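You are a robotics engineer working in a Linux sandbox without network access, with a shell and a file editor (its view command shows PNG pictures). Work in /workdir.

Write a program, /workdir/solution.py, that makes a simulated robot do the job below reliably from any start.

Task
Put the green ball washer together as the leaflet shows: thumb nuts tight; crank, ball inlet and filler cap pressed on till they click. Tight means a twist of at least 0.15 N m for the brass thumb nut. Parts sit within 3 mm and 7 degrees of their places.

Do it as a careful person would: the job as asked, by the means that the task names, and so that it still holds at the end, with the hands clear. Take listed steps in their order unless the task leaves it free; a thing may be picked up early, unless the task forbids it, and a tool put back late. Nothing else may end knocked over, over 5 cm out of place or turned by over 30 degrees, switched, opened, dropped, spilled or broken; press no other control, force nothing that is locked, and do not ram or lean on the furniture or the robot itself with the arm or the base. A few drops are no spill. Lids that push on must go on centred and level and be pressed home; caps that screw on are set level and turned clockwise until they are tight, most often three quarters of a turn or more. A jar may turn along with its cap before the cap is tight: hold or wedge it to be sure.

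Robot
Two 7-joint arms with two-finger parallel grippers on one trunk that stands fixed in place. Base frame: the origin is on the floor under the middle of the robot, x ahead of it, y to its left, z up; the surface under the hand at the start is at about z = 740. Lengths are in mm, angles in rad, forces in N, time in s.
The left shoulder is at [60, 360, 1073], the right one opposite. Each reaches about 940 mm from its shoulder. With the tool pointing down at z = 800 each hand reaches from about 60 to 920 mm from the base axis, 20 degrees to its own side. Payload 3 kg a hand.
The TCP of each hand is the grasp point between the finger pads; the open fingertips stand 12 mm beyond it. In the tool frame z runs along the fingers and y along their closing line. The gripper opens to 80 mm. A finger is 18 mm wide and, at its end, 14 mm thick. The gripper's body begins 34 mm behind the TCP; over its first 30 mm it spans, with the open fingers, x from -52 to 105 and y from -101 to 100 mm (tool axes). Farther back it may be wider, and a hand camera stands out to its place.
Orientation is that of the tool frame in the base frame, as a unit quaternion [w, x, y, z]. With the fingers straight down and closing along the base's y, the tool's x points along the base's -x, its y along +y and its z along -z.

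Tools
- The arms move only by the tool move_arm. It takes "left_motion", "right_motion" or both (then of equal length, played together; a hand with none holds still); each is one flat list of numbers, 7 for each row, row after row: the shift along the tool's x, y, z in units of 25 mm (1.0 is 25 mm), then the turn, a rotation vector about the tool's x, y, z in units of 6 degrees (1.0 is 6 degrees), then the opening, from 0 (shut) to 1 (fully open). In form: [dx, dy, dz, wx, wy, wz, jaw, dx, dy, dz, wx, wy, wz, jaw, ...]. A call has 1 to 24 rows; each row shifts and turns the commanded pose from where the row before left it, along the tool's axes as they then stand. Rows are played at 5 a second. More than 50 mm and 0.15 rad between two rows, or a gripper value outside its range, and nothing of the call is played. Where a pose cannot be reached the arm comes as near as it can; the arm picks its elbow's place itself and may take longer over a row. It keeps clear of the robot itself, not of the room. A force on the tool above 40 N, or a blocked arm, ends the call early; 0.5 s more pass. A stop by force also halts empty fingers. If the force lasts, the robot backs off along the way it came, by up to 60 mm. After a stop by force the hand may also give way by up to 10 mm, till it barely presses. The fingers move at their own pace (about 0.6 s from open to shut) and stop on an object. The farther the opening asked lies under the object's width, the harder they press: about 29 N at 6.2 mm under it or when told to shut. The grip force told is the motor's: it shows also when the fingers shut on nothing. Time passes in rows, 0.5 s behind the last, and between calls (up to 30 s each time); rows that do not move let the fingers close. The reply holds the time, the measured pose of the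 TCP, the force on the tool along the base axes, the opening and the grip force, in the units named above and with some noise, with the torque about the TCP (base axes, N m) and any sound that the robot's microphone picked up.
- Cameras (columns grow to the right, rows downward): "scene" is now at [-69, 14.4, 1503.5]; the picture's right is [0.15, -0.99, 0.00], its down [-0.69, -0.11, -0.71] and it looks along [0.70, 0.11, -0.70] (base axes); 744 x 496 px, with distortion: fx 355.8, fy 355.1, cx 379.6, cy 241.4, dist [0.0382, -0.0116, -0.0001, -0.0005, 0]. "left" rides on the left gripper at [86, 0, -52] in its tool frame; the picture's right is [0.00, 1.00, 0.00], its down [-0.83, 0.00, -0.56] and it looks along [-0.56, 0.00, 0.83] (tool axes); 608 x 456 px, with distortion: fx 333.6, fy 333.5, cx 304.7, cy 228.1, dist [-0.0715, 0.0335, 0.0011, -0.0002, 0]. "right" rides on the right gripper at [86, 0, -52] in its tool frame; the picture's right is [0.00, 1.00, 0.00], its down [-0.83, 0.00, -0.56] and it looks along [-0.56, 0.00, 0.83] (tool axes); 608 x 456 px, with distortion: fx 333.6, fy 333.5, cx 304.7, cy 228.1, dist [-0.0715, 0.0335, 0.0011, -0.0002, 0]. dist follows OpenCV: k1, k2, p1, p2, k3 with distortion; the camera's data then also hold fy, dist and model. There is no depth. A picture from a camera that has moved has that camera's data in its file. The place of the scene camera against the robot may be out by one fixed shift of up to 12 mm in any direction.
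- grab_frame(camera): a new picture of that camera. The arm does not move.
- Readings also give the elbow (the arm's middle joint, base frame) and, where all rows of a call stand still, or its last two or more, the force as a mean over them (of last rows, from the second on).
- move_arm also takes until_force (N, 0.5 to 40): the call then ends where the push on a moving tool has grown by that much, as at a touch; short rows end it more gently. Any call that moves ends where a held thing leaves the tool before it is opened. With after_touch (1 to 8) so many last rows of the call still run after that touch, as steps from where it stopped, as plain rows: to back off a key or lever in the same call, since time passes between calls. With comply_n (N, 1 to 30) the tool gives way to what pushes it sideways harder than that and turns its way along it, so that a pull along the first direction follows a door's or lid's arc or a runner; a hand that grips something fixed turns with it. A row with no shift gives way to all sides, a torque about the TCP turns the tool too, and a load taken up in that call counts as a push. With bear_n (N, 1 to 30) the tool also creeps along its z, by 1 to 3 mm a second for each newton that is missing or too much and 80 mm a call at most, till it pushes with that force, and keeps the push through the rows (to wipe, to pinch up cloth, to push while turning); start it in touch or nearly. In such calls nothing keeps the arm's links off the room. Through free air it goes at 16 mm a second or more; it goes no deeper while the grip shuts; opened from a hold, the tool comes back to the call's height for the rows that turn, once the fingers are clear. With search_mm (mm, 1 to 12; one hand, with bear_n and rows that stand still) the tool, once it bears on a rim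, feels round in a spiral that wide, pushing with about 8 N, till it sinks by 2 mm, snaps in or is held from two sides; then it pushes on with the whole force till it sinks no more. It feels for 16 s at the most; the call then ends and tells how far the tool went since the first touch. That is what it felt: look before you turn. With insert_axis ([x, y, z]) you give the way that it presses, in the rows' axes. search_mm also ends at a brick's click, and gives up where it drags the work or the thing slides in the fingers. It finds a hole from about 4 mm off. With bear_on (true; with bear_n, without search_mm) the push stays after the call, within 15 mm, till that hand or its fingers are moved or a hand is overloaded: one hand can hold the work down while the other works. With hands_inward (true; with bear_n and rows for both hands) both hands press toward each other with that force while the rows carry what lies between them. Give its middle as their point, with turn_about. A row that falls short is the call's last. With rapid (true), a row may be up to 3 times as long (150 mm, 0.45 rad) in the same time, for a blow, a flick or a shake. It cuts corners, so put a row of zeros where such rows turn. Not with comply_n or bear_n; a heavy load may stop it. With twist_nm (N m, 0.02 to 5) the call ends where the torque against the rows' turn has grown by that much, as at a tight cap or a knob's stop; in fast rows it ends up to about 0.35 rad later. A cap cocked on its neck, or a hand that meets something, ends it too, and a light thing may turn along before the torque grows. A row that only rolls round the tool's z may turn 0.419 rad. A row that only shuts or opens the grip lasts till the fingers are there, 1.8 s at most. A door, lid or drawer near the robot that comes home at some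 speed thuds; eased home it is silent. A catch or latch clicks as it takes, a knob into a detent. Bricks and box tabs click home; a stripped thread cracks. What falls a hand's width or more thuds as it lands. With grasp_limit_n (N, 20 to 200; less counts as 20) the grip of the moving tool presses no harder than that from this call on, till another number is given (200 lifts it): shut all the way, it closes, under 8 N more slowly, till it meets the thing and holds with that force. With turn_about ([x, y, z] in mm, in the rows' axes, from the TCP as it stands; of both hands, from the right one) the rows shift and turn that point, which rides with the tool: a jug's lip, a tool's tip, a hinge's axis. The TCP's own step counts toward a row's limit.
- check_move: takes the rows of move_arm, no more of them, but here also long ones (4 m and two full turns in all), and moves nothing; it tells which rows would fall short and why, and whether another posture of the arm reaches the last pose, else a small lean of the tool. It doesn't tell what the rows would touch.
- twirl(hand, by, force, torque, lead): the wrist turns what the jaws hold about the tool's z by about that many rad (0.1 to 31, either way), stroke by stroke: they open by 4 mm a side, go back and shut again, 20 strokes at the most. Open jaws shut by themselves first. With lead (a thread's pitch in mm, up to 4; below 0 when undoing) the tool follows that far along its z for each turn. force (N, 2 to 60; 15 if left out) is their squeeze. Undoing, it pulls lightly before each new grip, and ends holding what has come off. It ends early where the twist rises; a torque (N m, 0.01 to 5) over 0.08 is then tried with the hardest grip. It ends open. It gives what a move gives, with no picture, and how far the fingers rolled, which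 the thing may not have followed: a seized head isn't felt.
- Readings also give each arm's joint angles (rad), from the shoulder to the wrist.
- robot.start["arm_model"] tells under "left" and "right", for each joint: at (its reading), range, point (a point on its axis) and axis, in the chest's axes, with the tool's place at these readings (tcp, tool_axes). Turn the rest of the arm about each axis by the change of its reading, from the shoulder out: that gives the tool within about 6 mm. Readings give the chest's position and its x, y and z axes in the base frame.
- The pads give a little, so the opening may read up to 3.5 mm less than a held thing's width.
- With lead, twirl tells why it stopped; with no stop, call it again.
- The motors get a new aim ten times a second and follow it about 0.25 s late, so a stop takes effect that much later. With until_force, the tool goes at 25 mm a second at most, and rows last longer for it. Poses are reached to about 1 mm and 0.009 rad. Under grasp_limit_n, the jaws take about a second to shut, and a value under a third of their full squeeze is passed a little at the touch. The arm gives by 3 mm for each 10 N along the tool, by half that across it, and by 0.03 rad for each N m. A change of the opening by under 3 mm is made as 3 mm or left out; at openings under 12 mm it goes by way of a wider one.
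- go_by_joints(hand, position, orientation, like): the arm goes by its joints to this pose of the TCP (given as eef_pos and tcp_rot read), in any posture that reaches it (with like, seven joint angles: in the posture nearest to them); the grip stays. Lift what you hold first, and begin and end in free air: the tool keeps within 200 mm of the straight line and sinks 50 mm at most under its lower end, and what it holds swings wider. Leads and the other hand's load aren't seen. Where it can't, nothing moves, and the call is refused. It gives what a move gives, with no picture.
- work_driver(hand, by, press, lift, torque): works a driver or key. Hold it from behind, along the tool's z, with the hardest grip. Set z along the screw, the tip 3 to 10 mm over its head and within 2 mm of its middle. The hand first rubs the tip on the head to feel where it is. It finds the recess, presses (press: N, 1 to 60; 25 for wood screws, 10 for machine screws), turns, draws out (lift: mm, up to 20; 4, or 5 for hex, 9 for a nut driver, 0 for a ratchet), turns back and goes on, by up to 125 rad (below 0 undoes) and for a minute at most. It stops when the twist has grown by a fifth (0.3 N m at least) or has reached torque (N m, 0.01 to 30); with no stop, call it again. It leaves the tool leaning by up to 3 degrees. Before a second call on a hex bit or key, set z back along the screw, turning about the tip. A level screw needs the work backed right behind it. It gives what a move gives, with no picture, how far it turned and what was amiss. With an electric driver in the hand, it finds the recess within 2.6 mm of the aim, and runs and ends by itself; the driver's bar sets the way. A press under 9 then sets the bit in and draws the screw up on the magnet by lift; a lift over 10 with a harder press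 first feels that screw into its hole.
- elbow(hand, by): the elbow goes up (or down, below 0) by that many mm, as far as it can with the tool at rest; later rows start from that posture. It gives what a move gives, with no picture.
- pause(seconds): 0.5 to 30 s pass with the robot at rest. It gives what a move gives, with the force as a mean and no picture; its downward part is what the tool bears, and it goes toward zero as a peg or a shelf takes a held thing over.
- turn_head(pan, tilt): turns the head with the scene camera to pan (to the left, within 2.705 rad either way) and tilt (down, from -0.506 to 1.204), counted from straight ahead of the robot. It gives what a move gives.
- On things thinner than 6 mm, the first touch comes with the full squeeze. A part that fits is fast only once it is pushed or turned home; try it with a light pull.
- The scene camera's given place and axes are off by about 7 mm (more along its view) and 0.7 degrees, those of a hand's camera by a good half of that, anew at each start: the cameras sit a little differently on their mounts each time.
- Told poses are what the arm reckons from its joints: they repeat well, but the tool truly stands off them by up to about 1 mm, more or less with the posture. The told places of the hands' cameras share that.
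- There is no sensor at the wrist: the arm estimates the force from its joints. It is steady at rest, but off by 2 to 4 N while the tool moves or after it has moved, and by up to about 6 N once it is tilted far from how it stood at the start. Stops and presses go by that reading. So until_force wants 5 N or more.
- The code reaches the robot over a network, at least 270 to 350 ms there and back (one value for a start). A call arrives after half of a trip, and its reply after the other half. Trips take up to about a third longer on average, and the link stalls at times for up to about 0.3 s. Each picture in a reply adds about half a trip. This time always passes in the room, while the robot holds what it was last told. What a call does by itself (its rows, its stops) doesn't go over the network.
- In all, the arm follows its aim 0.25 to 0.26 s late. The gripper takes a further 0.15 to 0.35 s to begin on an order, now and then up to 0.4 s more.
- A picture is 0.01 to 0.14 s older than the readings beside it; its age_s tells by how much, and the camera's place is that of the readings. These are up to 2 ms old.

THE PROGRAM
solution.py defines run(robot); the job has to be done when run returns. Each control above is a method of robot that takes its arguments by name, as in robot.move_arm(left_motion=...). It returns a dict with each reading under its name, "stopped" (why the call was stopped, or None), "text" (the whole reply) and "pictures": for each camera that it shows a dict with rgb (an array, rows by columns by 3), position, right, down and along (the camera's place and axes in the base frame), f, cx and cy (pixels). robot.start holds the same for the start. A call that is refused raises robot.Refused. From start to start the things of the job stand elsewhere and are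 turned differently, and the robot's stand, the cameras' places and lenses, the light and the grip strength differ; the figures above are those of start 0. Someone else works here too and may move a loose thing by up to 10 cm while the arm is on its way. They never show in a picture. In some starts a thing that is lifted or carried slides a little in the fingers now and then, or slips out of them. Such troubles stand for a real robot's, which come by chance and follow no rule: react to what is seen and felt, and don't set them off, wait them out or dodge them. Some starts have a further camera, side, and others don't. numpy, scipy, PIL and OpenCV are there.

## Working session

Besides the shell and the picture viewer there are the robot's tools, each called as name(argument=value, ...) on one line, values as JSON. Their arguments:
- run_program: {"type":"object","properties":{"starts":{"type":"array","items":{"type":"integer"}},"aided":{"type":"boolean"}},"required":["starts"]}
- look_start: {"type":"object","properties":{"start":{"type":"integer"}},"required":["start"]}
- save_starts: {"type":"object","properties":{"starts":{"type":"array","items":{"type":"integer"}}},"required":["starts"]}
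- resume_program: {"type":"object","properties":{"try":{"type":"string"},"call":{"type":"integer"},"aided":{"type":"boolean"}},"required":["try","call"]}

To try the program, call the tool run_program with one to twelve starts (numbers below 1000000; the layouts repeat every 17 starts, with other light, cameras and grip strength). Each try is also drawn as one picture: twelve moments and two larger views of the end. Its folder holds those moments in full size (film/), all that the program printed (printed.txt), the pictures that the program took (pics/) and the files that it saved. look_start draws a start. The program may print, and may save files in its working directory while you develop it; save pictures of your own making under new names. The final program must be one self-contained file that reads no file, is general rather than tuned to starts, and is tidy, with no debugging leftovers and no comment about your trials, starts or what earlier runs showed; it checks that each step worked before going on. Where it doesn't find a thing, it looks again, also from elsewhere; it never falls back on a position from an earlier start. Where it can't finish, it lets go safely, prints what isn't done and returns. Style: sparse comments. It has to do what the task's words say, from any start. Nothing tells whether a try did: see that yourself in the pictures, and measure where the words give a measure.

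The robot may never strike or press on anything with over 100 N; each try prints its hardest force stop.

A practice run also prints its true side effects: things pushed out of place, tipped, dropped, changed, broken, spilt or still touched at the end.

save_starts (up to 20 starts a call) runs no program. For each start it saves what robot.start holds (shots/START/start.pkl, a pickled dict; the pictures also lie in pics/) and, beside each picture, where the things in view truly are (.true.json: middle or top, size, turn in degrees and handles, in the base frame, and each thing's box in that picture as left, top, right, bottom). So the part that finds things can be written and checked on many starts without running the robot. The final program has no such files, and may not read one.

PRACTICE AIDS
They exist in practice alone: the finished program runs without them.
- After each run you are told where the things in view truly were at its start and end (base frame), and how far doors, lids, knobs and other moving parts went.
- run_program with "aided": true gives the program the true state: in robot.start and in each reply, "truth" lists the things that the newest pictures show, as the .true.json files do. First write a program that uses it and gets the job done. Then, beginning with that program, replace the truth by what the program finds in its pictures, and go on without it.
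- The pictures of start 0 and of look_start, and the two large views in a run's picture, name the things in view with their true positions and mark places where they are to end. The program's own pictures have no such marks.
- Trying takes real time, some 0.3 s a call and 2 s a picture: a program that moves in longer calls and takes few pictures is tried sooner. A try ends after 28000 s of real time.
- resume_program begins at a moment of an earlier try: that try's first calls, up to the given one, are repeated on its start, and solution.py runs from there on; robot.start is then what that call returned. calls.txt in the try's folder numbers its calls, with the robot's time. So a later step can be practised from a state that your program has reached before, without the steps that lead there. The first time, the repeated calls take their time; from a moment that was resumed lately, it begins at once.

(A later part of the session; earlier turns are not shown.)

run_program(starts=[204,205,206,207,208,209,210,211,212,213,214,215])

```text
start 204: the program ran to its end; ended at 797 s after 309 calls; force stops 0; side effects: none; picture: runs/038_start204/film.png
truly, at the start (base frame, mm): blue brush pad middle [805.0, 196.0, 770.0], turned -88.0 degrees; white lower bearing middle [603.0, -77.0, 748.0], turned -86.0 degrees; black upper bearing middle [662.0, -227.0, 756.0], turned -66.0 degrees; blue brush pad middle [902.0, 277.0, 770.0], turned -55.0 degrees; white lower bearing middle [785.0, -58.0, 748.0], turned -89.0 degrees; black upper bearing middle [825.0, -309.0, 756.0], turned -58.0 degrees; cream brush roller middle [805.0, -166.0, 772.0], turned 13.0 degrees; green washer lid middle [643.0, 258.0, 752.0], turned -91.0 degrees; white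 flag sign middle [799.0, 402.0, 780.0], turned -87.0 degrees; red-handled crank middle [642.0, -143.0, 750.0], turned -14.0 degrees; brass thumb nut middle [541.0, -214.0, 746.0], turned -89.0 degrees; brass thumb nut middle [586.0, -249.0, 746.0], turned -84.0 degrees; brass thumb nut middle [563.0, -158.0, 746.0], turned -107.0 degrees; brass thumb nut middle [601.0, -208.0, 746.0], turned -95.0 degrees; yellow ball inlet middle [590.0, 419.0, 755.0], turned -69.0 degrees; blue filler cap middle [688.0, 403.0, 750.0], turned -56.0 degrees
truly, at the end (base frame, mm): blue brush pad middle [643.0, 52.0, 809.0], turned 90.0 degrees; white lower bearing middle [719.0, -1.0, 800.0], turned -90.0 degrees; black upper bearing middle [662.0, -227.0, 756.0], turned -66.0 degrees; blue brush pad middle [794.0, 50.0, 809.0], turned -90.0 degrees; white lower bearing middle [719.0, 103.0, 800.0], turned -90.0 degrees; black upper bearing middle [825.0, -309.0, 756.0], turned -58.0 degrees; cream brush roller middle [719.0, 30.0, 811.0], turned -9.0 degrees; green washer lid middle [643.0, 258.0, 752.0], turned -91.0 degrees; white flag sign middle [799.0, 402.0, 780.0], turned -87.0 degrees; red-handled crank middle [642.0, -143.0, 750.0], turned -14.0 degrees; brass thumb nut middle [541.0, -214.0, 746.0], turned -89.0 degrees; brass thumb nut middle [586.0, -249.0, 746.0], turned -84.0 degrees; brass thumb nut middle [563.0, -158.0, 746.0], turned -107.0 degrees; brass thumb nut middle [601.0, -208.0, 746.0], turned -95.0 degrees; yellow ball inlet middle [590.0, 419.0, 755.0], turned -69.0 degrees; blue filler cap middle [688.0, 403.0, 750.0], turned -56.0 degrees
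far brush pad:ok28 | near brush pad:ok68 | right lower bearing:ok29 | left lower bearing:ok46 | roller:FAIL92 | TROUBLES ['the brush pad slipped out of the fingers', 'the brush pad slipped out of the fingers', 'the lower bearing slipped out of the fingers', 'the lower bearing slipped out of the fingers', 'the roller slipped out of the fingers', 'no roller was found'] {'STOPOVER': 6, 'SHOVE': 2}
END calls 309 robot time 796 real 952 cpu 155

start 205: the program ran to its end; ended at 1550 s after 574 calls; force stops 0; side effects: none; picture: runs/038_start205/film.png
truly, at the start (base frame, mm): blue brush pad middle [877.0, 169.0, 770.0], turned -96.0 degrees; white lower bearing middle [659.0, -81.0, 748.0], turned -62.0 degrees; black upper bearing middle [660.0, -266.0, 756.0], turned -126.0 degrees; blue brush pad middle [878.0, 291.0, 770.0], turned -78.0 degrees; white lower bearing middle [687.0, -185.0, 748.0], turned -78.0 degrees; black upper bearing middle [764.0, -255.0, 756.0], turned -92.0 degrees; cream brush roller middle [841.0, -225.0, 772.0], turned 3.0 degrees; green washer lid middle [694.0, 253.0, 752.0], turned -92.0 degrees; white flag sign middle [824.0, 429.0, 780.0], turned -61.0 degrees; red-handled crank middle [566.0, -126.0, 750.0], turned -29.0 degrees; brass thumb nut middle [587.0, -208.0, 746.0], turned -86.0 degrees; brass thumb nut middle [554.0, -291.0, 746.0], turned -68.0 degrees; brass thumb nut middle [633.0, -199.0, 746.0], turned -102.0 degrees; brass thumb nut middle [766.0, -218.0, 746.0], turned -79.0 degrees; yellow ball inlet middle [620.0, 387.0, 755.0], turned -59.0 degrees; blue filler cap middle [734.0, 405.0, 750.0], turned -64.0 degrees
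truly, at the end (base frame, mm): blue brush pad middle [877.0, 169.0, 770.0], turned -96.0 degrees; white lower bearing middle [659.0, -81.0, 748.0], turned -62.0 degrees; black upper bearing middle [660.0, -266.0, 756.0], turned -126.0 degrees; blue brush pad middle [878.0, 291.0, 770.0], turned -78.0 degrees; white lower bearing middle [687.0, -185.0, 748.0], turned -78.0 degrees; black upper bearing middle [764.0, -255.0, 756.0], turned -92.0 degrees; cream brush roller middle [841.0, -225.0, 772.0], turned 3.0 degrees; green washer lid middle [720.0, 50.0, 852.0], turned -90.0 degrees; white flag sign middle [725.0, 50.0, 880.0], turned -90.0 degrees; red-handled crank middle [566.0, -126.0, 750.0], turned -29.0 degrees; brass thumb nut middle [644.0, -14.0, 851.0], turned -101.0 degrees; brass thumb nut middle [751.0, -65.0, 746.0], turned -43.0 degrees; brass thumb nut middle [794.0, -14.0, 851.0], turned -139.0 degrees; brass thumb nut middle [766.0, -218.0, 746.0], turned -79.0 degrees; yellow ball inlet middle [589.0, 290.0, 768.0], turned 135.0 degrees; blue filler cap middle [775.0, 50.0, 848.0], turned -63.0 degrees
lid:ok32 | near right thumb nut:ok64 | far right thumb nut:ok100 | filler cap:ok68 | ball inlet:FAIL240 | sign:ok33 | TROUBLES ['the lid slipped out of the fingers', 'the thumb nut slipped out of the fingers', 'the thumb nut slipped out of the fingers', 'the filler cap slipped out of the fingers', 'the ball inlet slipped out of the fingers', 'the sign slipped out of the fingers'] {'STOPOVER': 25, 'SEARCHED': 1, 'SLID': 3, 'LOST': 22}
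END calls 574 robot time 1549 real 1721 cpu 251

start 206: the program ran to its end; ended at 884 s after 356 calls; force stops 0; side effects: none; picture: runs/038_start206/film.png
truly, at the start (base frame, mm): blue brush pad middle [777.0, 226.0, 770.0], turned -106.0 degrees; white lower bearing middle [674.0, -105.0, 748.0], turned -86.0 degrees; black upper bearing middle [808.0, -115.0, 756.0], turned -107.0 degrees; blue brush pad middle [840.0, 238.0, 770.0], turned -106.0 degrees; white lower bearing middle [822.0, -73.0, 748.0], turned -56.0 degrees; black upper bearing middle [662.0, -205.0, 756.0], turned -94.0 degrees; cream brush roller middle [800.0, -220.0, 772.0], turned -11.0 degrees; green washer lid middle [647.0, 237.0, 752.0], turned -94.0 degrees; white flag sign middle [895.0, 401.0, 780.0], turned -121.0 degrees; red-handled crank middle [594.0, -93.0, 750.0], turned 26.0 degrees; brass thumb nut middle [586.0, -218.0, 746.0], turned -95.0 degrees; brass thumb nut middle [570.0, -274.0, 746.0], turned -108.0 degrees; brass thumb nut middle [557.0, -179.0, 746.0], turned -96.0 degrees; brass thumb nut middle [639.0, -266.0, 746.0], turned -101.0 degrees; yellow ball inlet middle [560.0, 406.0, 755.0], turned -100.0 degrees; blue filler cap middle [719.0, 402.0, 750.0], turned -123.0 degrees
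truly, at the end (base frame, mm): blue brush pad middle [796.0, 51.0, 809.0], turned -90.0 degrees; white lower bearing middle [720.0, -3.0, 800.0], turned -90.0 degrees; black upper bearing middle [720.0, 102.0, 824.0], turned -90.0 degrees; blue brush pad middle [645.0, 50.0, 809.0], turned 90.0 degrees; white lower bearing middle [720.0, 102.0, 800.0], turned -90.0 degrees; black upper bearing middle [720.0, -2.0, 824.0], turned -90.0 degrees; cream brush roller middle [720.0, 40.0, 807.0], turned 180.0 degrees; green washer lid middle [647.0, 237.0, 752.0], turned -94.0 degrees; white flag sign middle [895.0, 401.0, 780.0], turned -121.0 degrees; red-handled crank middle [720.0, -45.0, 786.0], turned 165.0 degrees; brass thumb nut middle [586.0, -218.0, 746.0], turned -95.0 degrees; brass thumb nut middle [570.0, -274.0, 746.0], turned -108.0 degrees; brass thumb nut middle [557.0, -179.0, 746.0], turned -96.0 degrees; brass thumb nut middle [639.0, -266.0, 746.0], turned -101.0 degrees; yellow ball inlet middle [560.0, 406.0, 755.0], turned -100.0 degrees; blue filler cap middle [719.0, 402.0, 750.0], turned -123.0 degrees
far brush pad:ok35 | near brush pad:ok46 | right lower bearing:ok33 | left lower bearing:ok30 | roller:ok29 | right upper bearing:ok31 | left upper bearing:ok73 | crank:ok37 | TROUBLES ['the brush pad slipped out of the fingers', 'the brush pad slipped out of the fingers', 'the lower bearing slipped out of the fingers', 'the lower bearing slipped out of the fingers', 'the roller slipped out of the fingers', 'the upper bearing slipped out of the fingers', 'the upper bearing slipped out of the fingers', 'the crank slipped out of the fingers'] {'STOPOVER': 6, 'PUSHED': 1, 'SLID': 2}
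END calls 356 robot time 884 real 1161 cpu 177

start 207: the program ran to its end; ended at 685 s after 309 calls; force stops 0; side effects: none; picture: runs/038_start207/film.png
truly, at the start (base frame, mm): blue brush pad middle [775.0, 264.0, 770.0], turned -105.0 degrees; white lower bearing middle [781.0, -70.0, 748.0], turned -118.0 degrees; black upper bearing middle [639.0, -186.0, 756.0], turned -111.0 degrees; blue brush pad middle [820.0, 325.0, 770.0], turned -93.0 degrees; white lower bearing middle [694.0, -204.0, 748.0], turned -79.0 degrees; black upper bearing middle [717.0, -258.0, 756.0], turned -64.0 degrees; cream brush roller middle [792.0, -183.0, 772.0], turned 5.0 degrees; green washer lid middle [649.0, 236.0, 752.0], turned -87.0 degrees; white flag sign middle [883.0, 338.0, 780.0], turned -105.0 degrees; red-handled crank middle [584.0, -96.0, 750.0], turned 17.0 degrees; brass thumb nut middle [576.0, -217.0, 746.0], turned -118.0 degrees; brass thumb nut middle [618.0, -325.0, 746.0], turned -89.0 degrees; brass thumb nut middle [670.0, -124.0, 746.0], turned -110.0 degrees; brass thumb nut middle [640.0, -269.0, 746.0], turned -70.0 degrees; yellow ball inlet middle [612.0, 393.0, 755.0], turned -97.0 degrees; blue filler cap middle [775.0, 402.0, 750.0], turned -92.0 degrees
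truly, at the end (base frame, mm): blue brush pad middle [775.0, 264.0, 770.0], turned -105.0 degrees; white lower bearing middle [781.0, -70.0, 748.0], turned -118.0 degrees; black upper bearing middle [639.0, -186.0, 756.0], turned -111.0 degrees; blue brush pad middle [820.0, 325.0, 770.0], turned -93.0 degrees; white lower bearing middle [694.0, -204.0, 748.0], turned -79.0 degrees; black upper bearing middle [717.0, -258.0, 756.0], turned -64.0 degrees; cream brush roller middle [792.0, -183.0, 772.0], turned 5.0 degrees; green washer lid middle [721.0, 49.0, 852.0], turned -90.0 degrees; white flag sign middle [727.0, 49.0, 880.0], turned -90.0 degrees; red-handled crank middle [584.0, -96.0, 750.0], turned 17.0 degrees; brass thumb nut middle [646.0, -14.0, 851.0], turned -121.0 degrees; brass thumb nut middle [618.0, -325.0, 746.0], turned -89.0 degrees; brass thumb nut middle [796.0, -15.0, 851.0], turned -134.0 degrees; brass thumb nut middle [640.0, -269.0, 746.0], turned -70.0 degrees; yellow ball inlet middle [674.0, 49.0, 854.0], turned -127.0 degrees
lid:ok34 | near right thumb nut:ok59 | far right thumb nut:ok71 | filler cap:ok36 | ball inlet:ok40 | sign:ok34 | TROUBLES ['the lid slipped out of the fingers', 'the thumb nut slipped out of the fingers', 'the filler cap slipped out of the fingers', 'the fingers missed the ball inlet', 'the ball inlet slipped out of the fingers', 'the sign slipped out of the fingers'] {'SEARCHED': 2, 'LOST': 1}
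END calls 309 robot time 685 real 858 cpu 41

start 208: the program ran to its end; ended at 113 s after 40 calls; force stops 0; side effects: none; picture: runs/038_start208/film.png
truly, at the start (base frame, mm): blue brush pad middle [792.0, 188.0, 770.0], turned -79.0 degrees; white lower bearing middle [685.0, -103.0, 748.0], turned -78.0 degrees; black upper bearing middle [789.0, -177.0, 756.0], turned -87.0 degrees; blue brush pad middle [779.0, 316.0, 770.0], turned -86.0 degrees; white lower bearing middle [769.0, -73.0, 748.0], turned -117.0 degrees; black upper bearing middle [788.0, -319.0, 756.0], turned -74.0 degrees; cream brush roller middle [880.0, -215.0, 772.0], turned 24.0 degrees; green washer lid middle [655.0, 220.0, 752.0], turned -88.0 degrees; white flag sign middle [776.0, 433.0, 780.0], turned -102.0 degrees; red-handled crank middle [582.0, -106.0, 750.0], turned 15.0 degrees; brass thumb nut middle [653.0, -147.0, 746.0], turned -61.0 degrees; brass thumb nut middle [665.0, -317.0, 746.0], turned -69.0 degrees; brass thumb nut middle [583.0, -229.0, 746.0], turned -110.0 degrees; brass thumb nut middle [783.0, -128.0, 746.0], turned -109.0 degrees; yellow ball inlet middle [625.0, 402.0, 755.0], turned -95.0 degrees; blue filler cap middle [587.0, 339.0, 750.0], turned -96.0 degrees
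truly, at the end (base frame, mm): blue brush pad middle [792.0, 188.0, 770.0], turned -79.0 degrees; white lower bearing middle [685.0, -103.0, 748.0], turned -78.0 degrees; black upper bearing middle [789.0, -177.0, 756.0], turned -87.0 degrees; blue brush pad middle [779.0, 316.0, 770.0], turned -86.0 degrees; white lower bearing middle [769.0, -73.0, 748.0], turned -117.0 degrees; black upper bearing middle [788.0, -319.0, 756.0], turned -74.0 degrees; cream brush roller middle [880.0, -215.0, 772.0], turned 24.0 degrees; green washer lid middle [655.0, 220.0, 752.0], turned -88.0 degrees; white flag sign middle [776.0, 433.0, 780.0], turned -102.0 degrees; red-handled crank middle [582.0, -106.0, 750.0], turned 15.0 degrees; brass thumb nut middle [653.0, -147.0, 746.0], turned -61.0 degrees; brass thumb nut middle [665.0, -317.0, 746.0], turned -69.0 degrees; brass thumb nut middle [583.0, -229.0, 746.0], turned -110.0 degrees; brass thumb nut middle [783.0, -128.0, 746.0], turned -109.0 degrees; yellow ball inlet middle [625.0, 402.0, 755.0], turned -95.0 degrees; blue filler cap middle [587.0, 339.0, 750.0], turned -96.0 degrees
TROUBLES ['the views of the tub do not agree', 'the views of the tub do not agree', 'the views of the tub do not agree'] {}
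END calls 40 robot time 112 real 125 cpu 18

start 209: the program ran to its end; ended at 837 s after 344 calls; force stops 1, the hardest at 40 N; side effects: none; picture: runs/038_start209/film.png
truly, at the start (base frame, mm): blue brush pad middle [804.0, 170.0, 770.0], turned -121.0 degrees; white lower bearing middle [726.0, -82.0, 748.0], turned -83.0 degrees; black upper bearing middle [785.0, -235.0, 756.0], turned -112.0 degrees; blue brush pad middle [790.0, 262.0, 770.0], turned -116.0 degrees; white lower bearing middle [701.0, -182.0, 748.0], turned -93.0 degrees; black upper bearing middle [747.0, -332.0, 756.0], turned -83.0 degrees; cream brush roller middle [845.0, -127.0, 772.0], turned -23.0 degrees; green washer lid middle [625.0, 217.0, 752.0], turned -87.0 degrees; white flag sign middle [916.0, 258.0, 780.0], turned -84.0 degrees; red-handled crank middle [622.0, -72.0, 750.0], turned -16.0 degrees; brass thumb nut middle [584.0, -215.0, 746.0], turned -101.0 degrees; brass thumb nut middle [647.0, -330.0, 746.0], turned -94.0 degrees; brass thumb nut middle [649.0, -170.0, 746.0], turned -53.0 degrees; brass thumb nut middle [540.0, -126.0, 746.0], turned -98.0 degrees; yellow ball inlet middle [630.0, 347.0, 755.0], turned -83.0 degrees; blue filler cap middle [778.0, 358.0, 750.0], turned -95.0 degrees
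truly, at the end (base frame, mm): blue brush pad middle [804.0, 170.0, 770.0], turned -121.0 degrees; white lower bearing middle [726.0, -82.0, 748.0], turned -83.0 degrees; black upper bearing middle [785.0, -235.0, 756.0], turned -112.0 degrees; blue brush pad middle [790.0, 262.0, 770.0], turned -116.0 degrees; white lower bearing middle [701.0, -182.0, 748.0], turned -93.0 degrees; black upper bearing middle [747.0, -332.0, 756.0], turned -83.0 degrees; cream brush roller middle [845.0, -127.0, 772.0], turned -23.0 degrees; green washer lid middle [718.0, 49.0, 852.0], turned -91.0 degrees; white flag sign middle [725.0, 49.0, 880.0], turned -91.0 degrees; red-handled crank middle [622.0, -72.0, 750.0], turned -16.0 degrees; brass thumb nut middle [792.0, -15.0, 851.0], turned -104.0 degrees; brass thumb nut middle [647.0, -330.0, 746.0], turned -94.0 degrees; brass thumb nut middle [649.0, -170.0, 746.0], turned -53.0 degrees; brass thumb nut middle [642.0, -12.0, 851.0], turned -118.0 degrees; yellow ball inlet middle [671.0, 50.0, 854.0], turned -114.0 degrees
lid:ok35 | near right thumb nut:ok59 | far right thumb nut:ok65 | filler cap:ok71 | ball inlet:ok31 | solution.py:865: RuntimeWarning: divide by zero encountered in divide
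  shares = np.sqrt(areas) / np.sqrt(areas[1:]).sum()
solution.py:852: RuntimeWarning: divide by zero encountered in scalar divide
  zoom = min(1.0, 70 / np.ptp(uv, axis=0).max())
sign:ok48 | TROUBLES ['the lid slipped out of the fingers', 'the thumb nut slipped out of the fingers', 'the thumb nut slipped out of the fingers', 'the filler cap slipped out of the fingers', 'the filler cap slipped out of the fingers', 'the ball inlet slipped out of the fingers', 'the sign slipped out of the fingers', 'the sign slipped out of the fingers'] {'STOPOVER': 3, 'SLID': 3}
END calls 344 robot time 836 real 1053 cpu 110

start 210: the program ran to its end; ended at 800 s after 339 calls; force stops 0; side effects: none; picture: runs/038_start210/film.png
truly, at the start (base frame, mm): blue brush pad middle [849.0, 194.0, 770.0], turned -91.0 degrees; white lower bearing middle [763.0, -49.0, 748.0], turned -91.0 degrees; black upper bearing middle [784.0, -264.0, 756.0], turned -103.0 degrees; blue brush pad middle [809.0, 316.0, 770.0], turned -125.0 degrees; white lower bearing middle [657.0, -208.0, 748.0], turned -86.0 degrees; black upper bearing middle [713.0, -226.0, 756.0], turned -76.0 degrees; cream brush roller middle [856.0, -138.0, 772.0], turned -24.0 degrees; green washer lid middle [660.0, 244.0, 752.0], turned -92.0 degrees; white flag sign middle [903.0, 339.0, 780.0], turned -112.0 degrees; red-handled crank middle [572.0, -109.0, 750.0], turned 26.0 degrees; brass thumb nut middle [671.0, -145.0, 746.0], turned -107.0 degrees; brass thumb nut middle [594.0, -308.0, 746.0], turned -81.0 degrees; brass thumb nut middle [545.0, -193.0, 746.0], turned -75.0 degrees; brass thumb nut middle [597.0, -182.0, 746.0], turned -92.0 degrees; yellow ball inlet middle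 [558.0, 384.0, 755.0], turned -66.0 degrees; blue filler cap middle [790.0, 428.0, 750.0], turned -67.0 degrees
truly, at the end (base frame, mm): blue brush pad middle [796.0, 50.0, 809.0], turned -90.0 degrees; white lower bearing middle [720.0, 103.0, 800.0], turned 90.0 degrees; black upper bearing middle [720.0, 102.0, 824.0], turned -90.0 degrees; blue brush pad middle [645.0, 50.0, 809.0], turned 90.0 degrees; white lower bearing middle [720.0, -3.0, 800.0], turned -90.0 degrees; black upper bearing middle [720.0, -3.0, 824.0], turned -90.0 degrees; cream brush roller middle [720.0, 40.0, 807.0], turned 0.0 degrees; green washer lid middle [660.0, 244.0, 752.0], turned -92.0 degrees; white flag sign middle [903.0, 339.0, 780.0], turned -112.0 degrees; red-handled crank middle [720.0, -45.0, 786.0], turned 152.0 degrees; brass thumb nut middle [671.0, -145.0, 746.0], turned -107.0 degrees; brass thumb nut middle [594.0, -308.0, 746.0], turned -81.0 degrees; brass thumb nut middle [545.0, -193.0, 746.0], turned -75.0 degrees; brass thumb nut middle [597.0, -182.0, 746.0], turned -92.0 degrees; yellow ball inlet middle [558.0, 384.0, 755.0], turned -66.0 degrees; blue filler cap middle [790.0, 428.0, 750.0], turned -67.0 degrees
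far brush pad:ok31 | near brush pad:ok34 | right lower bearing:ok20 | left lower bearing:ok47 | roller:ok45 | right upper bearing:ok30 | left upper bearing:ok46 | crank:ok35 | TROUBLES ['the brush pad slipped out of the fingers', 'the brush pad slipped out of the fingers', 'the lower bearing slipped out of the fingers', 'the roller slipped out of the fingers', 'the upper bearing slipped out of the fingers', 'the upper bearing slipped out of the fingers', 'the crank slipped out of the fingers'] {'STOPOVER': 4, 'SEARCHED': 2, 'SLID': 1}
END calls 339 robot time 800 real 1035 cpu 122

start 211: the program ran to its end; ended at 1653 s after 475 calls; force stops 0; side effects: none; picture: runs/038_start211/film.png
truly, at the start (base frame, mm): blue brush pad middle [846.0, 264.0, 770.0], turned -90.0 degrees; white lower bearing middle [741.0, 23.0, 748.0], turned -103.0 degrees; black upper bearing middle [722.0, -137.0, 756.0], turned -61.0 degrees; blue brush pad middle [849.0, 384.0, 770.0], turned -105.0 degrees; white lower bearing middle [781.0, -16.0, 748.0], turned -97.0 degrees; black upper bearing middle [660.0, -195.0, 756.0], turned -104.0 degrees; cream brush roller middle [796.0, -129.0, 772.0], turned 5.0 degrees; green washer lid middle [690.0, 331.0, 752.0], turned -92.0 degrees; white flag sign middle [848.0, 515.0, 780.0], turned -112.0 degrees; red-handled crank middle [607.0, 19.0, 750.0], turned 23.0 degrees; brass thumb nut middle [544.0, -106.0, 746.0], turned -64.0 degrees; brass thumb nut middle [585.0, -216.0, 746.0], turned -107.0 degrees; brass thumb nut middle [630.0, -126.0, 746.0], turned -92.0 degrees; brass thumb nut middle [655.0, -84.0, 746.0], turned -128.0 degrees; yellow ball inlet middle [613.0, 467.0, 755.0], turned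 -107.0 degrees; blue filler cap middle [776.0, 477.0, 750.0], turned -115.0 degrees
truly, at the end (base frame, mm): blue brush pad middle [645.0, 149.0, 809.0], turned 90.0 degrees; white lower bearing middle [720.0, 97.0, 800.0], turned -90.0 degrees; black upper bearing middle [720.0, 202.0, 824.0], turned -90.0 degrees; blue brush pad middle [796.0, 150.0, 809.0], turned -90.0 degrees; white lower bearing middle [720.0, 203.0, 800.0], turned -90.0 degrees; black upper bearing middle [720.0, 98.0, 824.0], turned -90.0 degrees; cream brush roller middle [720.0, 140.0, 807.0], turned -180.0 degrees; green washer lid middle [690.0, 331.0, 752.0], turned -92.0 degrees; white flag sign middle [848.0, 515.0, 780.0], turned -112.0 degrees; red-handled crank middle [720.0, 55.0, 786.0], turned 153.0 degrees; brass thumb nut middle [544.0, -106.0, 746.0], turned -64.0 degrees; brass thumb nut middle [585.0, -216.0, 746.0], turned -107.0 degrees; brass thumb nut middle [630.0, -126.0, 746.0], turned -92.0 degrees; brass thumb nut middle [655.0, -84.0, 746.0], turned -128.0 degrees; yellow ball inlet middle [613.0, 467.0, 755.0], turned -107.0 degrees; blue filler cap middle [776.0, 477.0, 750.0], turned -115.0 degrees
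far brush pad:ok32 | near brush pad:ok73 | right lower bearing:ok86 | left lower bearing:ok51 | roller:ok50 | right upper bearing:ok34 | left upper bearing:ok51 | crank:ok37 | TROUBLES ['the brush pad slipped out of the fingers', 'the brush pad slipped out of the fingers', 'there is no room to take the brush pad', 'the lower bearing slipped out of the fingers', 'there is no room to take the lower bearing', 'the lower bearing slipped out of the fingers', 'the roller slipped out of the fingers', 'the upper bearing slipped out of the fingers', 'the upper bearing slipped out of the fingers', 'the crank slipped out of the fingers'] {'STOPOVER': 12, 'SEARCHED': 1, 'SLID': 1, 'LOST': 1}
END calls 475 robot time 1653 real 2124 cpu 630

start 212: the program ran to its end; ended at 845 s after 370 calls; force stops 0; side effects: none; picture: runs/038_start212/film.png
truly, at the start (base frame, mm): blue brush pad middle [823.0, 194.0, 770.0], turned -88.0 degrees; white lower bearing middle [656.0, -65.0, 748.0], turned -60.0 degrees; black upper bearing middle [659.0, -242.0, 756.0], turned -85.0 degrees; blue brush pad middle [862.0, 250.0, 770.0], turned -86.0 degrees; white lower bearing middle [715.0, -166.0, 748.0], turned -103.0 degrees; black upper bearing middle [819.0, -300.0, 756.0], turned -112.0 degrees; cream brush roller middle [804.0, -168.0, 772.0], turned 13.0 degrees; green washer lid middle [662.0, 224.0, 752.0], turned -81.0 degrees; white flag sign middle [806.0, 405.0, 780.0], turned -89.0 degrees; red-handled crank middle [624.0, -140.0, 750.0], turned -15.0 degrees; brass thumb nut middle [562.0, -202.0, 746.0], turned -80.0 degrees; brass thumb nut middle [636.0, -308.0, 746.0], turned -112.0 degrees; brass thumb nut middle [549.0, -145.0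, 746.0], turned -65.0 degrees; brass thumb nut middle [580.0, -281.0, 746.0], turned -119.0 degrees; yellow ball inlet middle [568.0, 401.0, 755.0], turned -112.0 degrees; blue filler cap middle [656.0, 367.0, 750.0], turned -83.0 degrees
truly, at the end (base frame, mm): blue brush pad middle [644.0, 50.0, 809.0], turned 90.0 degrees; white lower bearing middle [720.0, 103.0, 800.0], turned -90.0 degrees; black upper bearing middle [720.0, -3.0, 824.0], turned -90.0 degrees; blue brush pad middle [795.0, 50.0, 809.0], turned -90.0 degrees; white lower bearing middle [720.0, -3.0, 800.0], turned -90.0 degrees; black upper bearing middle [720.0, 102.0, 824.0], turned 90.0 degrees; cream brush roller middle [720.0, 40.0, 807.0], turned -180.0 degrees; green washer lid middle [662.0, 224.0, 752.0], turned -81.0 degrees; white flag sign middle [806.0, 405.0, 780.0], turned -89.0 degrees; red-handled crank middle [720.0, -45.0, 786.0], turned 3.0 degrees; brass thumb nut middle [562.0, -202.0, 746.0], turned -80.0 degrees; brass thumb nut middle [636.0, -308.0, 746.0], turned -112.0 degrees; brass thumb nut middle [549.0, -145.0, 746.0], turned -65.0 degrees; brass thumb nut middle [580.0, -281.0, 746.0], turned -119.0 degrees; yellow ball inlet middle [568.0, 401.0, 755.0], turned -112.0 degrees; blue filler cap middle [656.0, 367.0, 750.0], turned -83.0 degrees
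far brush pad:ok33 | near brush pad:ok35 | right lower bearing:ok33 | left lower bearing:ok60 | roller:ok33 | right upper bearing:ok59 | left upper bearing:ok43 | crank:ok40 | TROUBLES ['the brush pad slipped out of the fingers', 'the brush pad slipped out of the fingers', 'the lower bearing slipped out of the fingers', 'the lower bearing slipped out of the fingers', 'the roller slipped out of the fingers', 'the upper bearing slipped out of the fingers', 'the right upper bearing does not sit right', 'the upper bearing slipped out of the fingers', 'the crank slipped out of the fingers'] {'STOPOVER': 3, 'SEARCHED': 3, 'PUSHED': 2, 'SLID': 4, 'LOST': 1}
END calls 370 robot time 845 real 1109 cpu 153

start 213: the program ran to its end; ended at 964 s after 381 calls; force stops 0; side effects: none; picture: runs/038_start213/film.png
truly, at the start (base frame, mm): blue brush pad middle [775.0, 278.0, 770.0], turned -115.0 degrees; white lower bearing middle [757.0, 32.0, 748.0], turned -125.0 degrees; black upper bearing middle [726.0, -139.0, 756.0], turned -76.0 degrees; blue brush pad middle [806.0, 361.0, 770.0], turned -91.0 degrees; white lower bearing middle [743.0, -32.0, 748.0], turned -123.0 degrees; black upper bearing middle [592.0, -172.0, 756.0], turned -58.0 degrees; cream brush roller middle [859.0, -30.0, 772.0], turned -7.0 degrees; green washer lid middle [625.0, 342.0, 752.0], turned -94.0 degrees; white flag sign middle [827.0, 498.0, 780.0], turned -86.0 degrees; red-handled crank middle [622.0, 1.0, 750.0], turned -4.0 degrees; brass thumb nut middle [567.0, -88.0, 746.0], turned -91.0 degrees; brass thumb nut middle [632.0, -218.0, 746.0], turned -57.0 degrees; brass thumb nut middle [669.0, -89.0, 746.0], turned -88.0 degrees; brass thumb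 nut middle [592.0, -126.0, 746.0], turned -87.0 degrees; yellow ball inlet middle [629.0, 489.0, 755.0], turned -100.0 degrees; blue filler cap middle [729.0, 455.0, 750.0], turned -82.0 degrees
truly, at the end (base frame, mm): blue brush pad middle [775.0, 278.0, 770.0], turned -115.0 degrees; white lower bearing middle [757.0, 32.0, 748.0], turned -125.0 degrees; black upper bearing middle [726.0, -139.0, 756.0], turned -76.0 degrees; blue brush pad middle [806.0, 361.0, 770.0], turned -91.0 degrees; white lower bearing middle [871.0, -132.0, 748.0], turned -152.0 degrees; black upper bearing middle [592.0, -172.0, 756.0], turned -58.0 degrees; cream brush roller middle [859.0, -30.0, 772.0], turned -7.0 degrees; green washer lid middle [720.0, 148.0, 852.0], turned -90.0 degrees; white flag sign middle [859.0, 510.0, 754.0], turned -91.0 degrees; red-handled crank middle [622.0, 1.0, 750.0], turned -4.0 degrees; brass thumb nut middle [567.0, -88.0, 746.0], turned -91.0 degrees; brass thumb nut middle [644.0, 86.0, 851.0], turned -52.0 degrees; brass thumb nut middle [752.0, -31.0, 746.0], turned -125.0 degrees; brass thumb nut middle [794.0, 86.0, 851.0], turned -92.0 degrees; yellow ball inlet middle [673.0, 148.0, 854.0], turned -130.0 degrees; blue filler cap middle [775.0, 148.0, 848.0], turned 79.0 degrees
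lid:ok32 | near right thumb nut:ok59 | far right thumb nut:ok66 | filler cap:ok66 | ball inlet:ok33 | sign:FAIL92 | TROUBLES ['the lid slipped out of the fingers', 'the thumb nut slipped out of the fingers', 'the thumb nut slipped out of the fingers', 'the filler cap slipped out of the fingers', 'the ball inlet slipped out of the fingers', 'the sign slipped out of the fingers', 'no sign was found'] {'STOPOVER': 2, 'SEARCHED': 1, 'LOST': 1}
END calls 381 robot time 964 real 1142 cpu 126

start 214: the program ran to its end; ended at 1320 s after 518 calls; force stops 0; side effects: none; picture: runs/038_start214/film.png
truly, at the start (base frame, mm): blue brush pad middle [869.0, 178.0, 770.0], turned -109.0 degrees; white lower bearing middle [713.0, -72.0, 748.0], turned -99.0 degrees; black upper bearing middle [717.0, -235.0, 756.0], turned -98.0 degrees; blue brush pad middle [797.0, 330.0, 770.0], turned -70.0 degrees; white lower bearing middle [722.0, -184.0, 748.0], turned -118.0 degrees; black upper bearing middle [805.0, -315.0, 756.0], turned -92.0 degrees; cream brush roller middle [823.0, -200.0, 772.0], turned -35.0 degrees; green washer lid middle [624.0, 246.0, 752.0], turned -89.0 degrees; white flag sign middle [801.0, 419.0, 780.0], turned -65.0 degrees; red-handled crank middle [635.0, -118.0, 750.0], turned -13.0 degrees; brass thumb nut middle [533.0, -165.0, 746.0], turned -80.0 degrees; brass thumb nut middle [601.0, -292.0, 746.0], turned -76.0 degrees; brass thumb nut middle [667.0, -224.0, 746.0], turned -68.0 degrees; brass thumb nut middle [581.0, -226.0, 746.0], turned -72.0 degrees; yellow ball inlet middle [629.0, 391.0, 755.0], turned -69.0 degrees; blue filler cap middle [711.0, 358.0, 750.0], turned -79.0 degrees
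truly, at the end (base frame, mm): blue brush pad middle [869.0, 178.0, 770.0], turned -109.0 degrees; white lower bearing middle [713.0, -72.0, 748.0], turned -99.0 degrees; black upper bearing middle [717.0, -235.0, 756.0], turned -98.0 degrees; blue brush pad middle [797.0, 330.0, 770.0], turned -70.0 degrees; white lower bearing middle [722.0, -184.0, 748.0], turned -118.0 degrees; black upper bearing middle [805.0, -315.0, 756.0], turned -92.0 degrees; cream brush roller middle [823.0, -200.0, 772.0], turned -35.0 degrees; green washer lid middle [720.0, 48.0, 852.0], turned -91.0 degrees; white flag sign middle [723.0, 54.0, 874.0], turned -91.0 degrees; red-handled crank middle [635.0, -118.0, 750.0], turned -13.0 degrees; brass thumb nut middle [793.0, -15.0, 851.0], turned -72.0 degrees; brass thumb nut middle [601.0, -292.0, 746.0], turned -76.0 degrees; brass thumb nut middle [643.0, -13.0, 851.0], turned -65.0 degrees; brass thumb nut middle [601.0, 234.0, 750.0], turned -90.0 degrees; yellow ball inlet middle [673.0, 49.0, 854.0], turned -126.0 degrees
lid:ok36 | near right thumb nut:ok84 | far right thumb nut:ok102 | filler cap:ok65 | ball inlet:ok42 | sign:FAIL154 | TROUBLES ['the lid slipped out of the fingers', 'the thumb nut slipped out of the fingers', 'the near right thumb nut is not in its seat', 'the thumb nut slipped out of the fingers', 'the filler cap slipped out of the fingers', 'the fingers missed the ball inlet', 'the ball inlet slipped out of the fingers', 'the sign slipped out of the fingers', 'the sign is not in its seat', 'no sign was found'] {'STOPOVER': 4, 'SEARCHED': 6, 'SLID': 3, 'LOST': 2}
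END calls 518 robot time 1320 real 1636 cpu 235

start 215: the program ran to its end; ended at 937 s after 355 calls; force stops 0; side effects: none; picture: runs/038_start215/film.png
truly, at the start (base frame, mm): blue brush pad middle [824.0, 177.0, 770.0], turned -86.0 degrees; white lower bearing middle [824.0, -56.0, 748.0], turned -93.0 degrees; black upper bearing middle [660.0, -244.0, 756.0], turned -84.0 degrees; blue brush pad middle [874.0, 286.0, 770.0], turned -56.0 degrees; white lower bearing middle [644.0, -170.0, 748.0], turned -111.0 degrees; black upper bearing middle [778.0, -286.0, 756.0], turned -108.0 degrees; cream brush roller middle [815.0, -178.0, 772.0], turned -14.0 degrees; green washer lid middle [687.0, 215.0, 752.0], turned -88.0 degrees; white flag sign middle [825.0, 410.0, 780.0], turned -120.0 degrees; red-handled crank middle [638.0, -102.0, 750.0], turned -30.0 degrees; brass thumb nut middle [538.0, -83.0, 746.0], turned -89.0 degrees; brass thumb nut middle [595.0, -204.0, 746.0], turned -55.0 degrees; brass thumb nut middle [535.0, -148.0, 746.0], turned -86.0 degrees; brass thumb nut middle [636.0, -286.0, 746.0], turned -63.0 degrees; yellow ball inlet middle [573.0, 400.0, 755.0], turned -105.0 degrees; blue filler cap middle [648.0, 406.0, 750.0], turned -100.0 degrees
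truly, at the end (base frame, mm): blue brush pad middle [644.0, 50.0, 809.0], turned 90.0 degrees; white lower bearing middle [720.0, 102.0, 800.0], turned -90.0 degrees; black upper bearing middle [720.0, -3.0, 824.0], turned -90.0 degrees; blue brush pad middle [795.0, 50.0, 809.0], turned -90.0 degrees; white lower bearing middle [720.0, -3.0, 800.0], turned -90.0 degrees; black upper bearing middle [720.0, 102.0, 824.0], turned -90.0 degrees; cream brush roller middle [720.0, 40.0, 807.0], turned 180.0 degrees; green washer lid middle [687.0, 215.0, 752.0], turned -88.0 degrees; white flag sign middle [825.0, 410.0, 780.0], turned -120.0 degrees; red-handled crank middle [719.0, -45.0, 786.0], turned 175.0 degrees; brass thumb nut middle [538.0, -83.0, 746.0], turned -89.0 degrees; brass thumb nut middle [595.0, -204.0, 746.0], turned -55.0 degrees; brass thumb nut middle [535.0, -148.0, 746.0], turned -86.0 degrees; brass thumb nut middle [636.0, -286.0, 746.0], turned -63.0 degrees; yellow ball inlet middle [573.0, 400.0, 755.0], turned -105.0 degrees; blue filler cap middle [648.0, 406.0, 750.0], turned -100.0 degrees
far brush pad:ok30 | near brush pad:ok35 | right lower bearing:ok34 | left lower bearing:ok88 | roller:ok33 | right upper bearing:ok33 | left upper bearing:ok33 | crank:ok35 | TROUBLES ['the brush pad slipped out of the fingers', 'the brush pad slipped out of the fingers', 'the lower bearing slipped out of the fingers', 'there is no room to take the lower bearing', 'the lower bearing slipped out of the fingers', 'the roller slipped out of the fingers', 'the upper bearing slipped out of the fingers', 'the upper bearing slipped out of the fingers', 'the crank slipped out of the fingers'] {'STOPOVER': 6, 'SEARCHED': 2, 'LOST': 1}
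END calls 355 robot time 937 real 1299 cpu 261
```

```bash
cd /workdir; ls; ls runs | tail -30; wc -l src/*; cat dev/log.sh
```

```text
dev
log.txt
pics
runs
shots
solution.py
src
src_bak1
src_bak2
src_bak3
src_bak4
src_bak5
src_bak6
src_bak7
src_bak8
src_bak9
start0
v
033_start147
033_start150
033_start152
034_start130
034_start131
034_start133
034_start138
034_start140
034_start145
034_start149
034_start151
034_start153
034_start154
034_start156
034_start158
035_start138
036_start154
037_start138
038_start204
038_start205
038_start206
038_start207
038_start208
038_start209
038_start210
038_start211
038_start212
038_start213
038_start214
038_start215
   238 src/a_geom.py
   176 src/b_models.py
   218 src/c_vision.py
   196 src/d_kit.py
   213 src/e_find.py
   204 src/f_arm.py
   394 src/g_bench.py
   191 src/h_plan.py
   482 src/i_job.py
  2312 total
#!/bin/bash
# log.sh RUN [from-regex] : compact log
sed -n "/${2:-=====}/,\$p" /workdir/runs/$1*/log.txt | grep -v ' pic ' | sed "s/{'until_force': \([0-9.]*\)}/u\1/; s/ q3 [-0-9.]*//; s/ move / /; s/, / /g; s/  */ /g" | cut -c1-${W:-190}
```

```bash
cd /workdir; cat runs/038_start208/printed.txt | head -50; ls runs/038_start208 runs/038_start208/pics; cat runs/038_start208/log.txt | head -80
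```

```text
TROUBLES ['the views of the tub do not agree', 'the views of the tub do not agree', 'the views of the tub do not agree'] {}
END calls 40 robot time 112 real 125 cpu 18
runs/038_start208:
calls.txt
cases.pkl
film
film.png
fits.pkl
log.txt
pics
printed.txt
solution.py

runs/038_start208/pics:
000_left.json
000_left.png
000_right.json
000_right.png
000_scene.json
000_scene.png
000_side.json
000_side.png
004_scene.json
004_scene.png
007_right.json
007_right.png
009_right.json
009_right.png
012_right.json
012_right.png
014_right.json
014_right.png
018_right.json
018_right.png
021_scene.json
021_scene.png
024_right.json
024_right.png
026_right.json
026_right.png
029_right.json
029_right.png
031_right.json
031_right.png
035_right.json
035_right.png
038_scene.json
038_scene.png
041_right.json
041_right.png
043_right.json
043_right.png
046_right.json
046_right.png
048_right.json
048_right.png
052_right.json
052_right.png
  #1 3s move l n11 [429.5, 470.2, 1019.3] F[0.3, 1.6, -1.4]  o79.9 g0.0 q3 -0.2  
  #2 6s move r n11 [429.8, -470.6, 1020.6] F[2.2, 0.9, -0.2]  o79.9 g0.1 q3 -0.2  
  #3 pic scene
  #4 15s move r n19 [653.3, 41.3, 1017.8] F[-0.1, -0.4, 1.0]  o79.9 g0.0 q3 0.2  
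  #5 pic right
     fit tub [-0.3 0.3 0.9 | -0.1 -0.2 -0.3] share 0.83 like 0.87
     fit tub [-0.4 0.3 3.8 | -0.1 -0.2 -0.3] share 0.84 like 0.87
     fit tub [1.2 0.4 -2.0 | -0.0 -0.3 -0.3] share 0.83 like 0.87
  #6 19s move r n12 [711.3, 65.2, 937.5] F[0.2, 1.4, 0.7]  o79.9 g0.2 q3 0.1  
  #7 pic right
     fit tub [-1.1 0.6 1.0 | -0.2 0.1 0.1] share 0.82 like 0.97
     fit tub [0.4 0.6 4.0 | -0.2 0.2 0.0] share 0.82 like 0.99
     fit tub [0.4 -0.9 -2.0 | -0.2 0.1 0.1] share 0.82 like 0.98
  #8 25s move r n24 [724.8, 16.5, 944.1] F[0.8, -0.4, -0.8]  o79.9 g0.0 q3 0.3  
  #9 pic right
     fit tub [-0.6 0.3 1.3 | 0.4 0.1 -0.4] share 0.77 like 0.96
     fit tub [-0.5 -1.2 4.2 | 0.4 0.1 0.4] share 0.77 like 0.96
     fit tub [-0.6 1.8 -1.7 | 0.4 0.1 -0.4] share 0.77 like 0.96
  #10 30s move r n13 [701.8, 58.5, 957.7] F[0.0, -1.4, -0.3]  o79.9 g0.0 q3 0.4  
  #11 pic right
     fit tub [0.5 0.2 0.1 | 0.2 0.5 0.4] share 0.85 like 0.98
     fit tub [0.5 0.2 3.1 | 0.2 0.5 -0.4] share 0.85 like 0.98
     fit tub [-1.0 0.1 -2.9 | 0.2 0.5 -0.4] share 0.85 like 0.98
  #12 36s move r n24 [654.8, 46.6, 925.3] F[0.9, -0.2, -0.1]  o79.9 g0.0 q3 0.1  
  #13 37s move r n1 [654.1, 46.3, 924.0] F[0.6, -0.1, -0.5]  o79.9 g0.1 q3 0.1  
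  #14 pic right
     fit tub [-0.4 0.3 1.1 | -0.1 -0.2 -0.2] share 0.77 like 0.91
     fit tub [-1.7 -0.7 2.7 | 0.1 -0.7 0.3] share 0.61 like 0.92
     fit tub [1.2 0.3 -1.9 | -0.1 -0.2 -0.2] share 0.78 like 0.91
     joint [ 3.69  1.39 -6.81  0.33 -0.16 -0.31 -1.96 -0.02  3.27  0.35] [0.83 0.66 0.48 0.84 0.72]
     joint [ 3.45  1.97 -6.74  0.45 -0.1   0.19 -1.91 -0.05  3.3  -0.13] [0.8  0.69 0.44 0.83 0.67 0.37 0.36 0.35 0.38 0.32]
Trouble: the views of the tub do not agree.
  #15 44s move r n22 [430.0, -470.0, 1021.0] F[0.9, 2.2, -0.7]  o79.9 g0.1 q3 -0.3  
  #16 pic scene
  #17 52s move r n19 [657.1, 37.7, 1012.5] F[1.2, -0.7, 1.3]  o79.9 g0.1 q3 0.2  
  #18 pic right
     fit tub [-0.3 0.7 0.8 | -0.0 -0.3 -0.0] share 0.85 like 0.88
     fit tub [-0.3 -0.8 3.7 | 0.0 -0.2 -0.0] share 0.85 like 0.87
     fit tub [1.2 0.7 -2.2 | -0.0 -0.3 -0.0] share 0.85 like 0.87
  #19 57s move r n12 [712.0, 65.0, 937.0] F[0.0, 0.7, 1.5]  o79.9 g0.0 q3 0.0  
  #20 pic right
     fit tub [-1.1 0.4 1.0 | -0.2 0.1 0.0] share 0.82 like 0.98
     fit tub [0.4 0.4 4.0 | -0.2 0.1 0.0] share 0.82 like 0.97
     fit tub [0.4 -1.1 -2.0 | -0.1 0.2 0.0] share 0.82 like 0.97
  #21 63s move r n24 [726.0, 16.5, 944.2] F[1.4, -0.2, 0.2]  o79.9 g0.1 q3 0.3  
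  #22 pic right
     fit tub [-0.5 -0.1 1.0 | 0.4 0.2 0.0] share 0.78 like 0.95
     fit tub [-0.5 -0.2 4.1 | 0.4 0.2 -0.8] share 0.78 like 0.95
     fit tub [-0.5 1.3 -2.0 | 0.4 0.2 0.0] share 0.79 like 0.95
  #23 68s move r n13 [702.5, 58.9, 957.5] F[-0.8, -1.2, -1.4]  o79.9 g0.1 q3 0.4  
  #24 pic right
     fit tub [0.5 0.5 0.2 | 0.3 0.4 0.4] share 0.83 like 0.98
     fit tub [0.5 0.4 3.2 | 0.3 0.4 -0.4] share 0.83 like 0.99
     fit tub [-1.0 0.4 -2.7 | 0.3 0.4 -0.4] share 0.83 like 0.99
  #25 74s move r n24 [655.2, 46.5, 924.5] F[0.8, -0.5, 1.4]  o79.9 g0.0 q3 0.0  
  #26 75s move r n1 [654.8, 46.2, 923.9] F[0.2, 0.3, 0.4]  o79.9 g0.1 q3 0.0  
  #27 pic right
     fit tub [-0.3 0.4 1.4 | 0.0 -0.2 -0.0] share 0.80 like 0.91
     fit tub [-1.8 0.5 4.4 | 0.0 -0.2 -0.8] share 0.80 like 0.91
     fit tub [1.1 0.4 -1.6 | 0.0 -0.2 -0.0] share 0.80 like 0.91
     joint [ 3.6   1.11 -6.99  0.22 -0.12 -0.2  -2.11  0.14  3.57  0.26] [0.84 0.74 0.73 0.78 0.77]
     joint [ 3.25  2.02 -6.94  0.42 -0.04  0.28 -2.02  0.06  3.65 -0.16] [0.82 0.8  0.63 0.78 0.75 0.38 0.34 0.36 0.37 0.32]
Trouble: the views of the tub do not agree.
  #28 82s move r n22 [429.6, -470.3, 1019.4] F[3.2, 0.8, 0.3]  o79.9 g0.1 q3 -0.3  
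  #29 pic scene
  #30 90s move r n19 [656.8, 38.1, 1013.6] F[1.6, -1.3, 1.5]  o79.9 g0.2 q3 0.1  
  #31 pic right
     fit tub [0.4 0.8 0.7 | -0.0 -0.2 0.4] share 0.83 like 0.88
     fit tub [-1.1 0.7 3.7 | -0.0 -0.2 -0.4] share 0.84 like 0.88
     fit tub [1.9 0.8 -2.2 | -0.0 -0.2 -0.4] share 0.83 like 0.88
  #32 94s move r n12 [711.8, 65.4, 937.7] F[0.5, 0.2, 1.4]  o79.9 g0.1 q3 -0.0  
  #33 pic right
     fit tub [-0.8 -0.4 0.9 | -0.1 0.2 0.0] share 0.81 like 0.98
     fit tub [0.7 1.1 3.9 | -0.1 0.1 -0.8] share 0.81 like 0.98
     fit tub [-0.8 -0.4 -2.1 | -0.1 0.1 0.0] share 0.81 like 0.98
  #34 101s move r n24 [725.6, 16.4, 944.1] F[0.9, 0.6, -1.6]  o79.9 g0.1 q3 0.3  
  #35 pic right
     fit tub [-0.5 -0.0 1.4 | 0.5 0.2 -0.4] share 0.77 like 0.96
     fit tub [0.0 -0.5 0.1 | -0.0 -0.9 -0.5] share 0.46 like 0.95
     fit tub [-0.5 1.5 -1.6 | 0.5 0.2 -0.4] share 0.77 like 0.96
```

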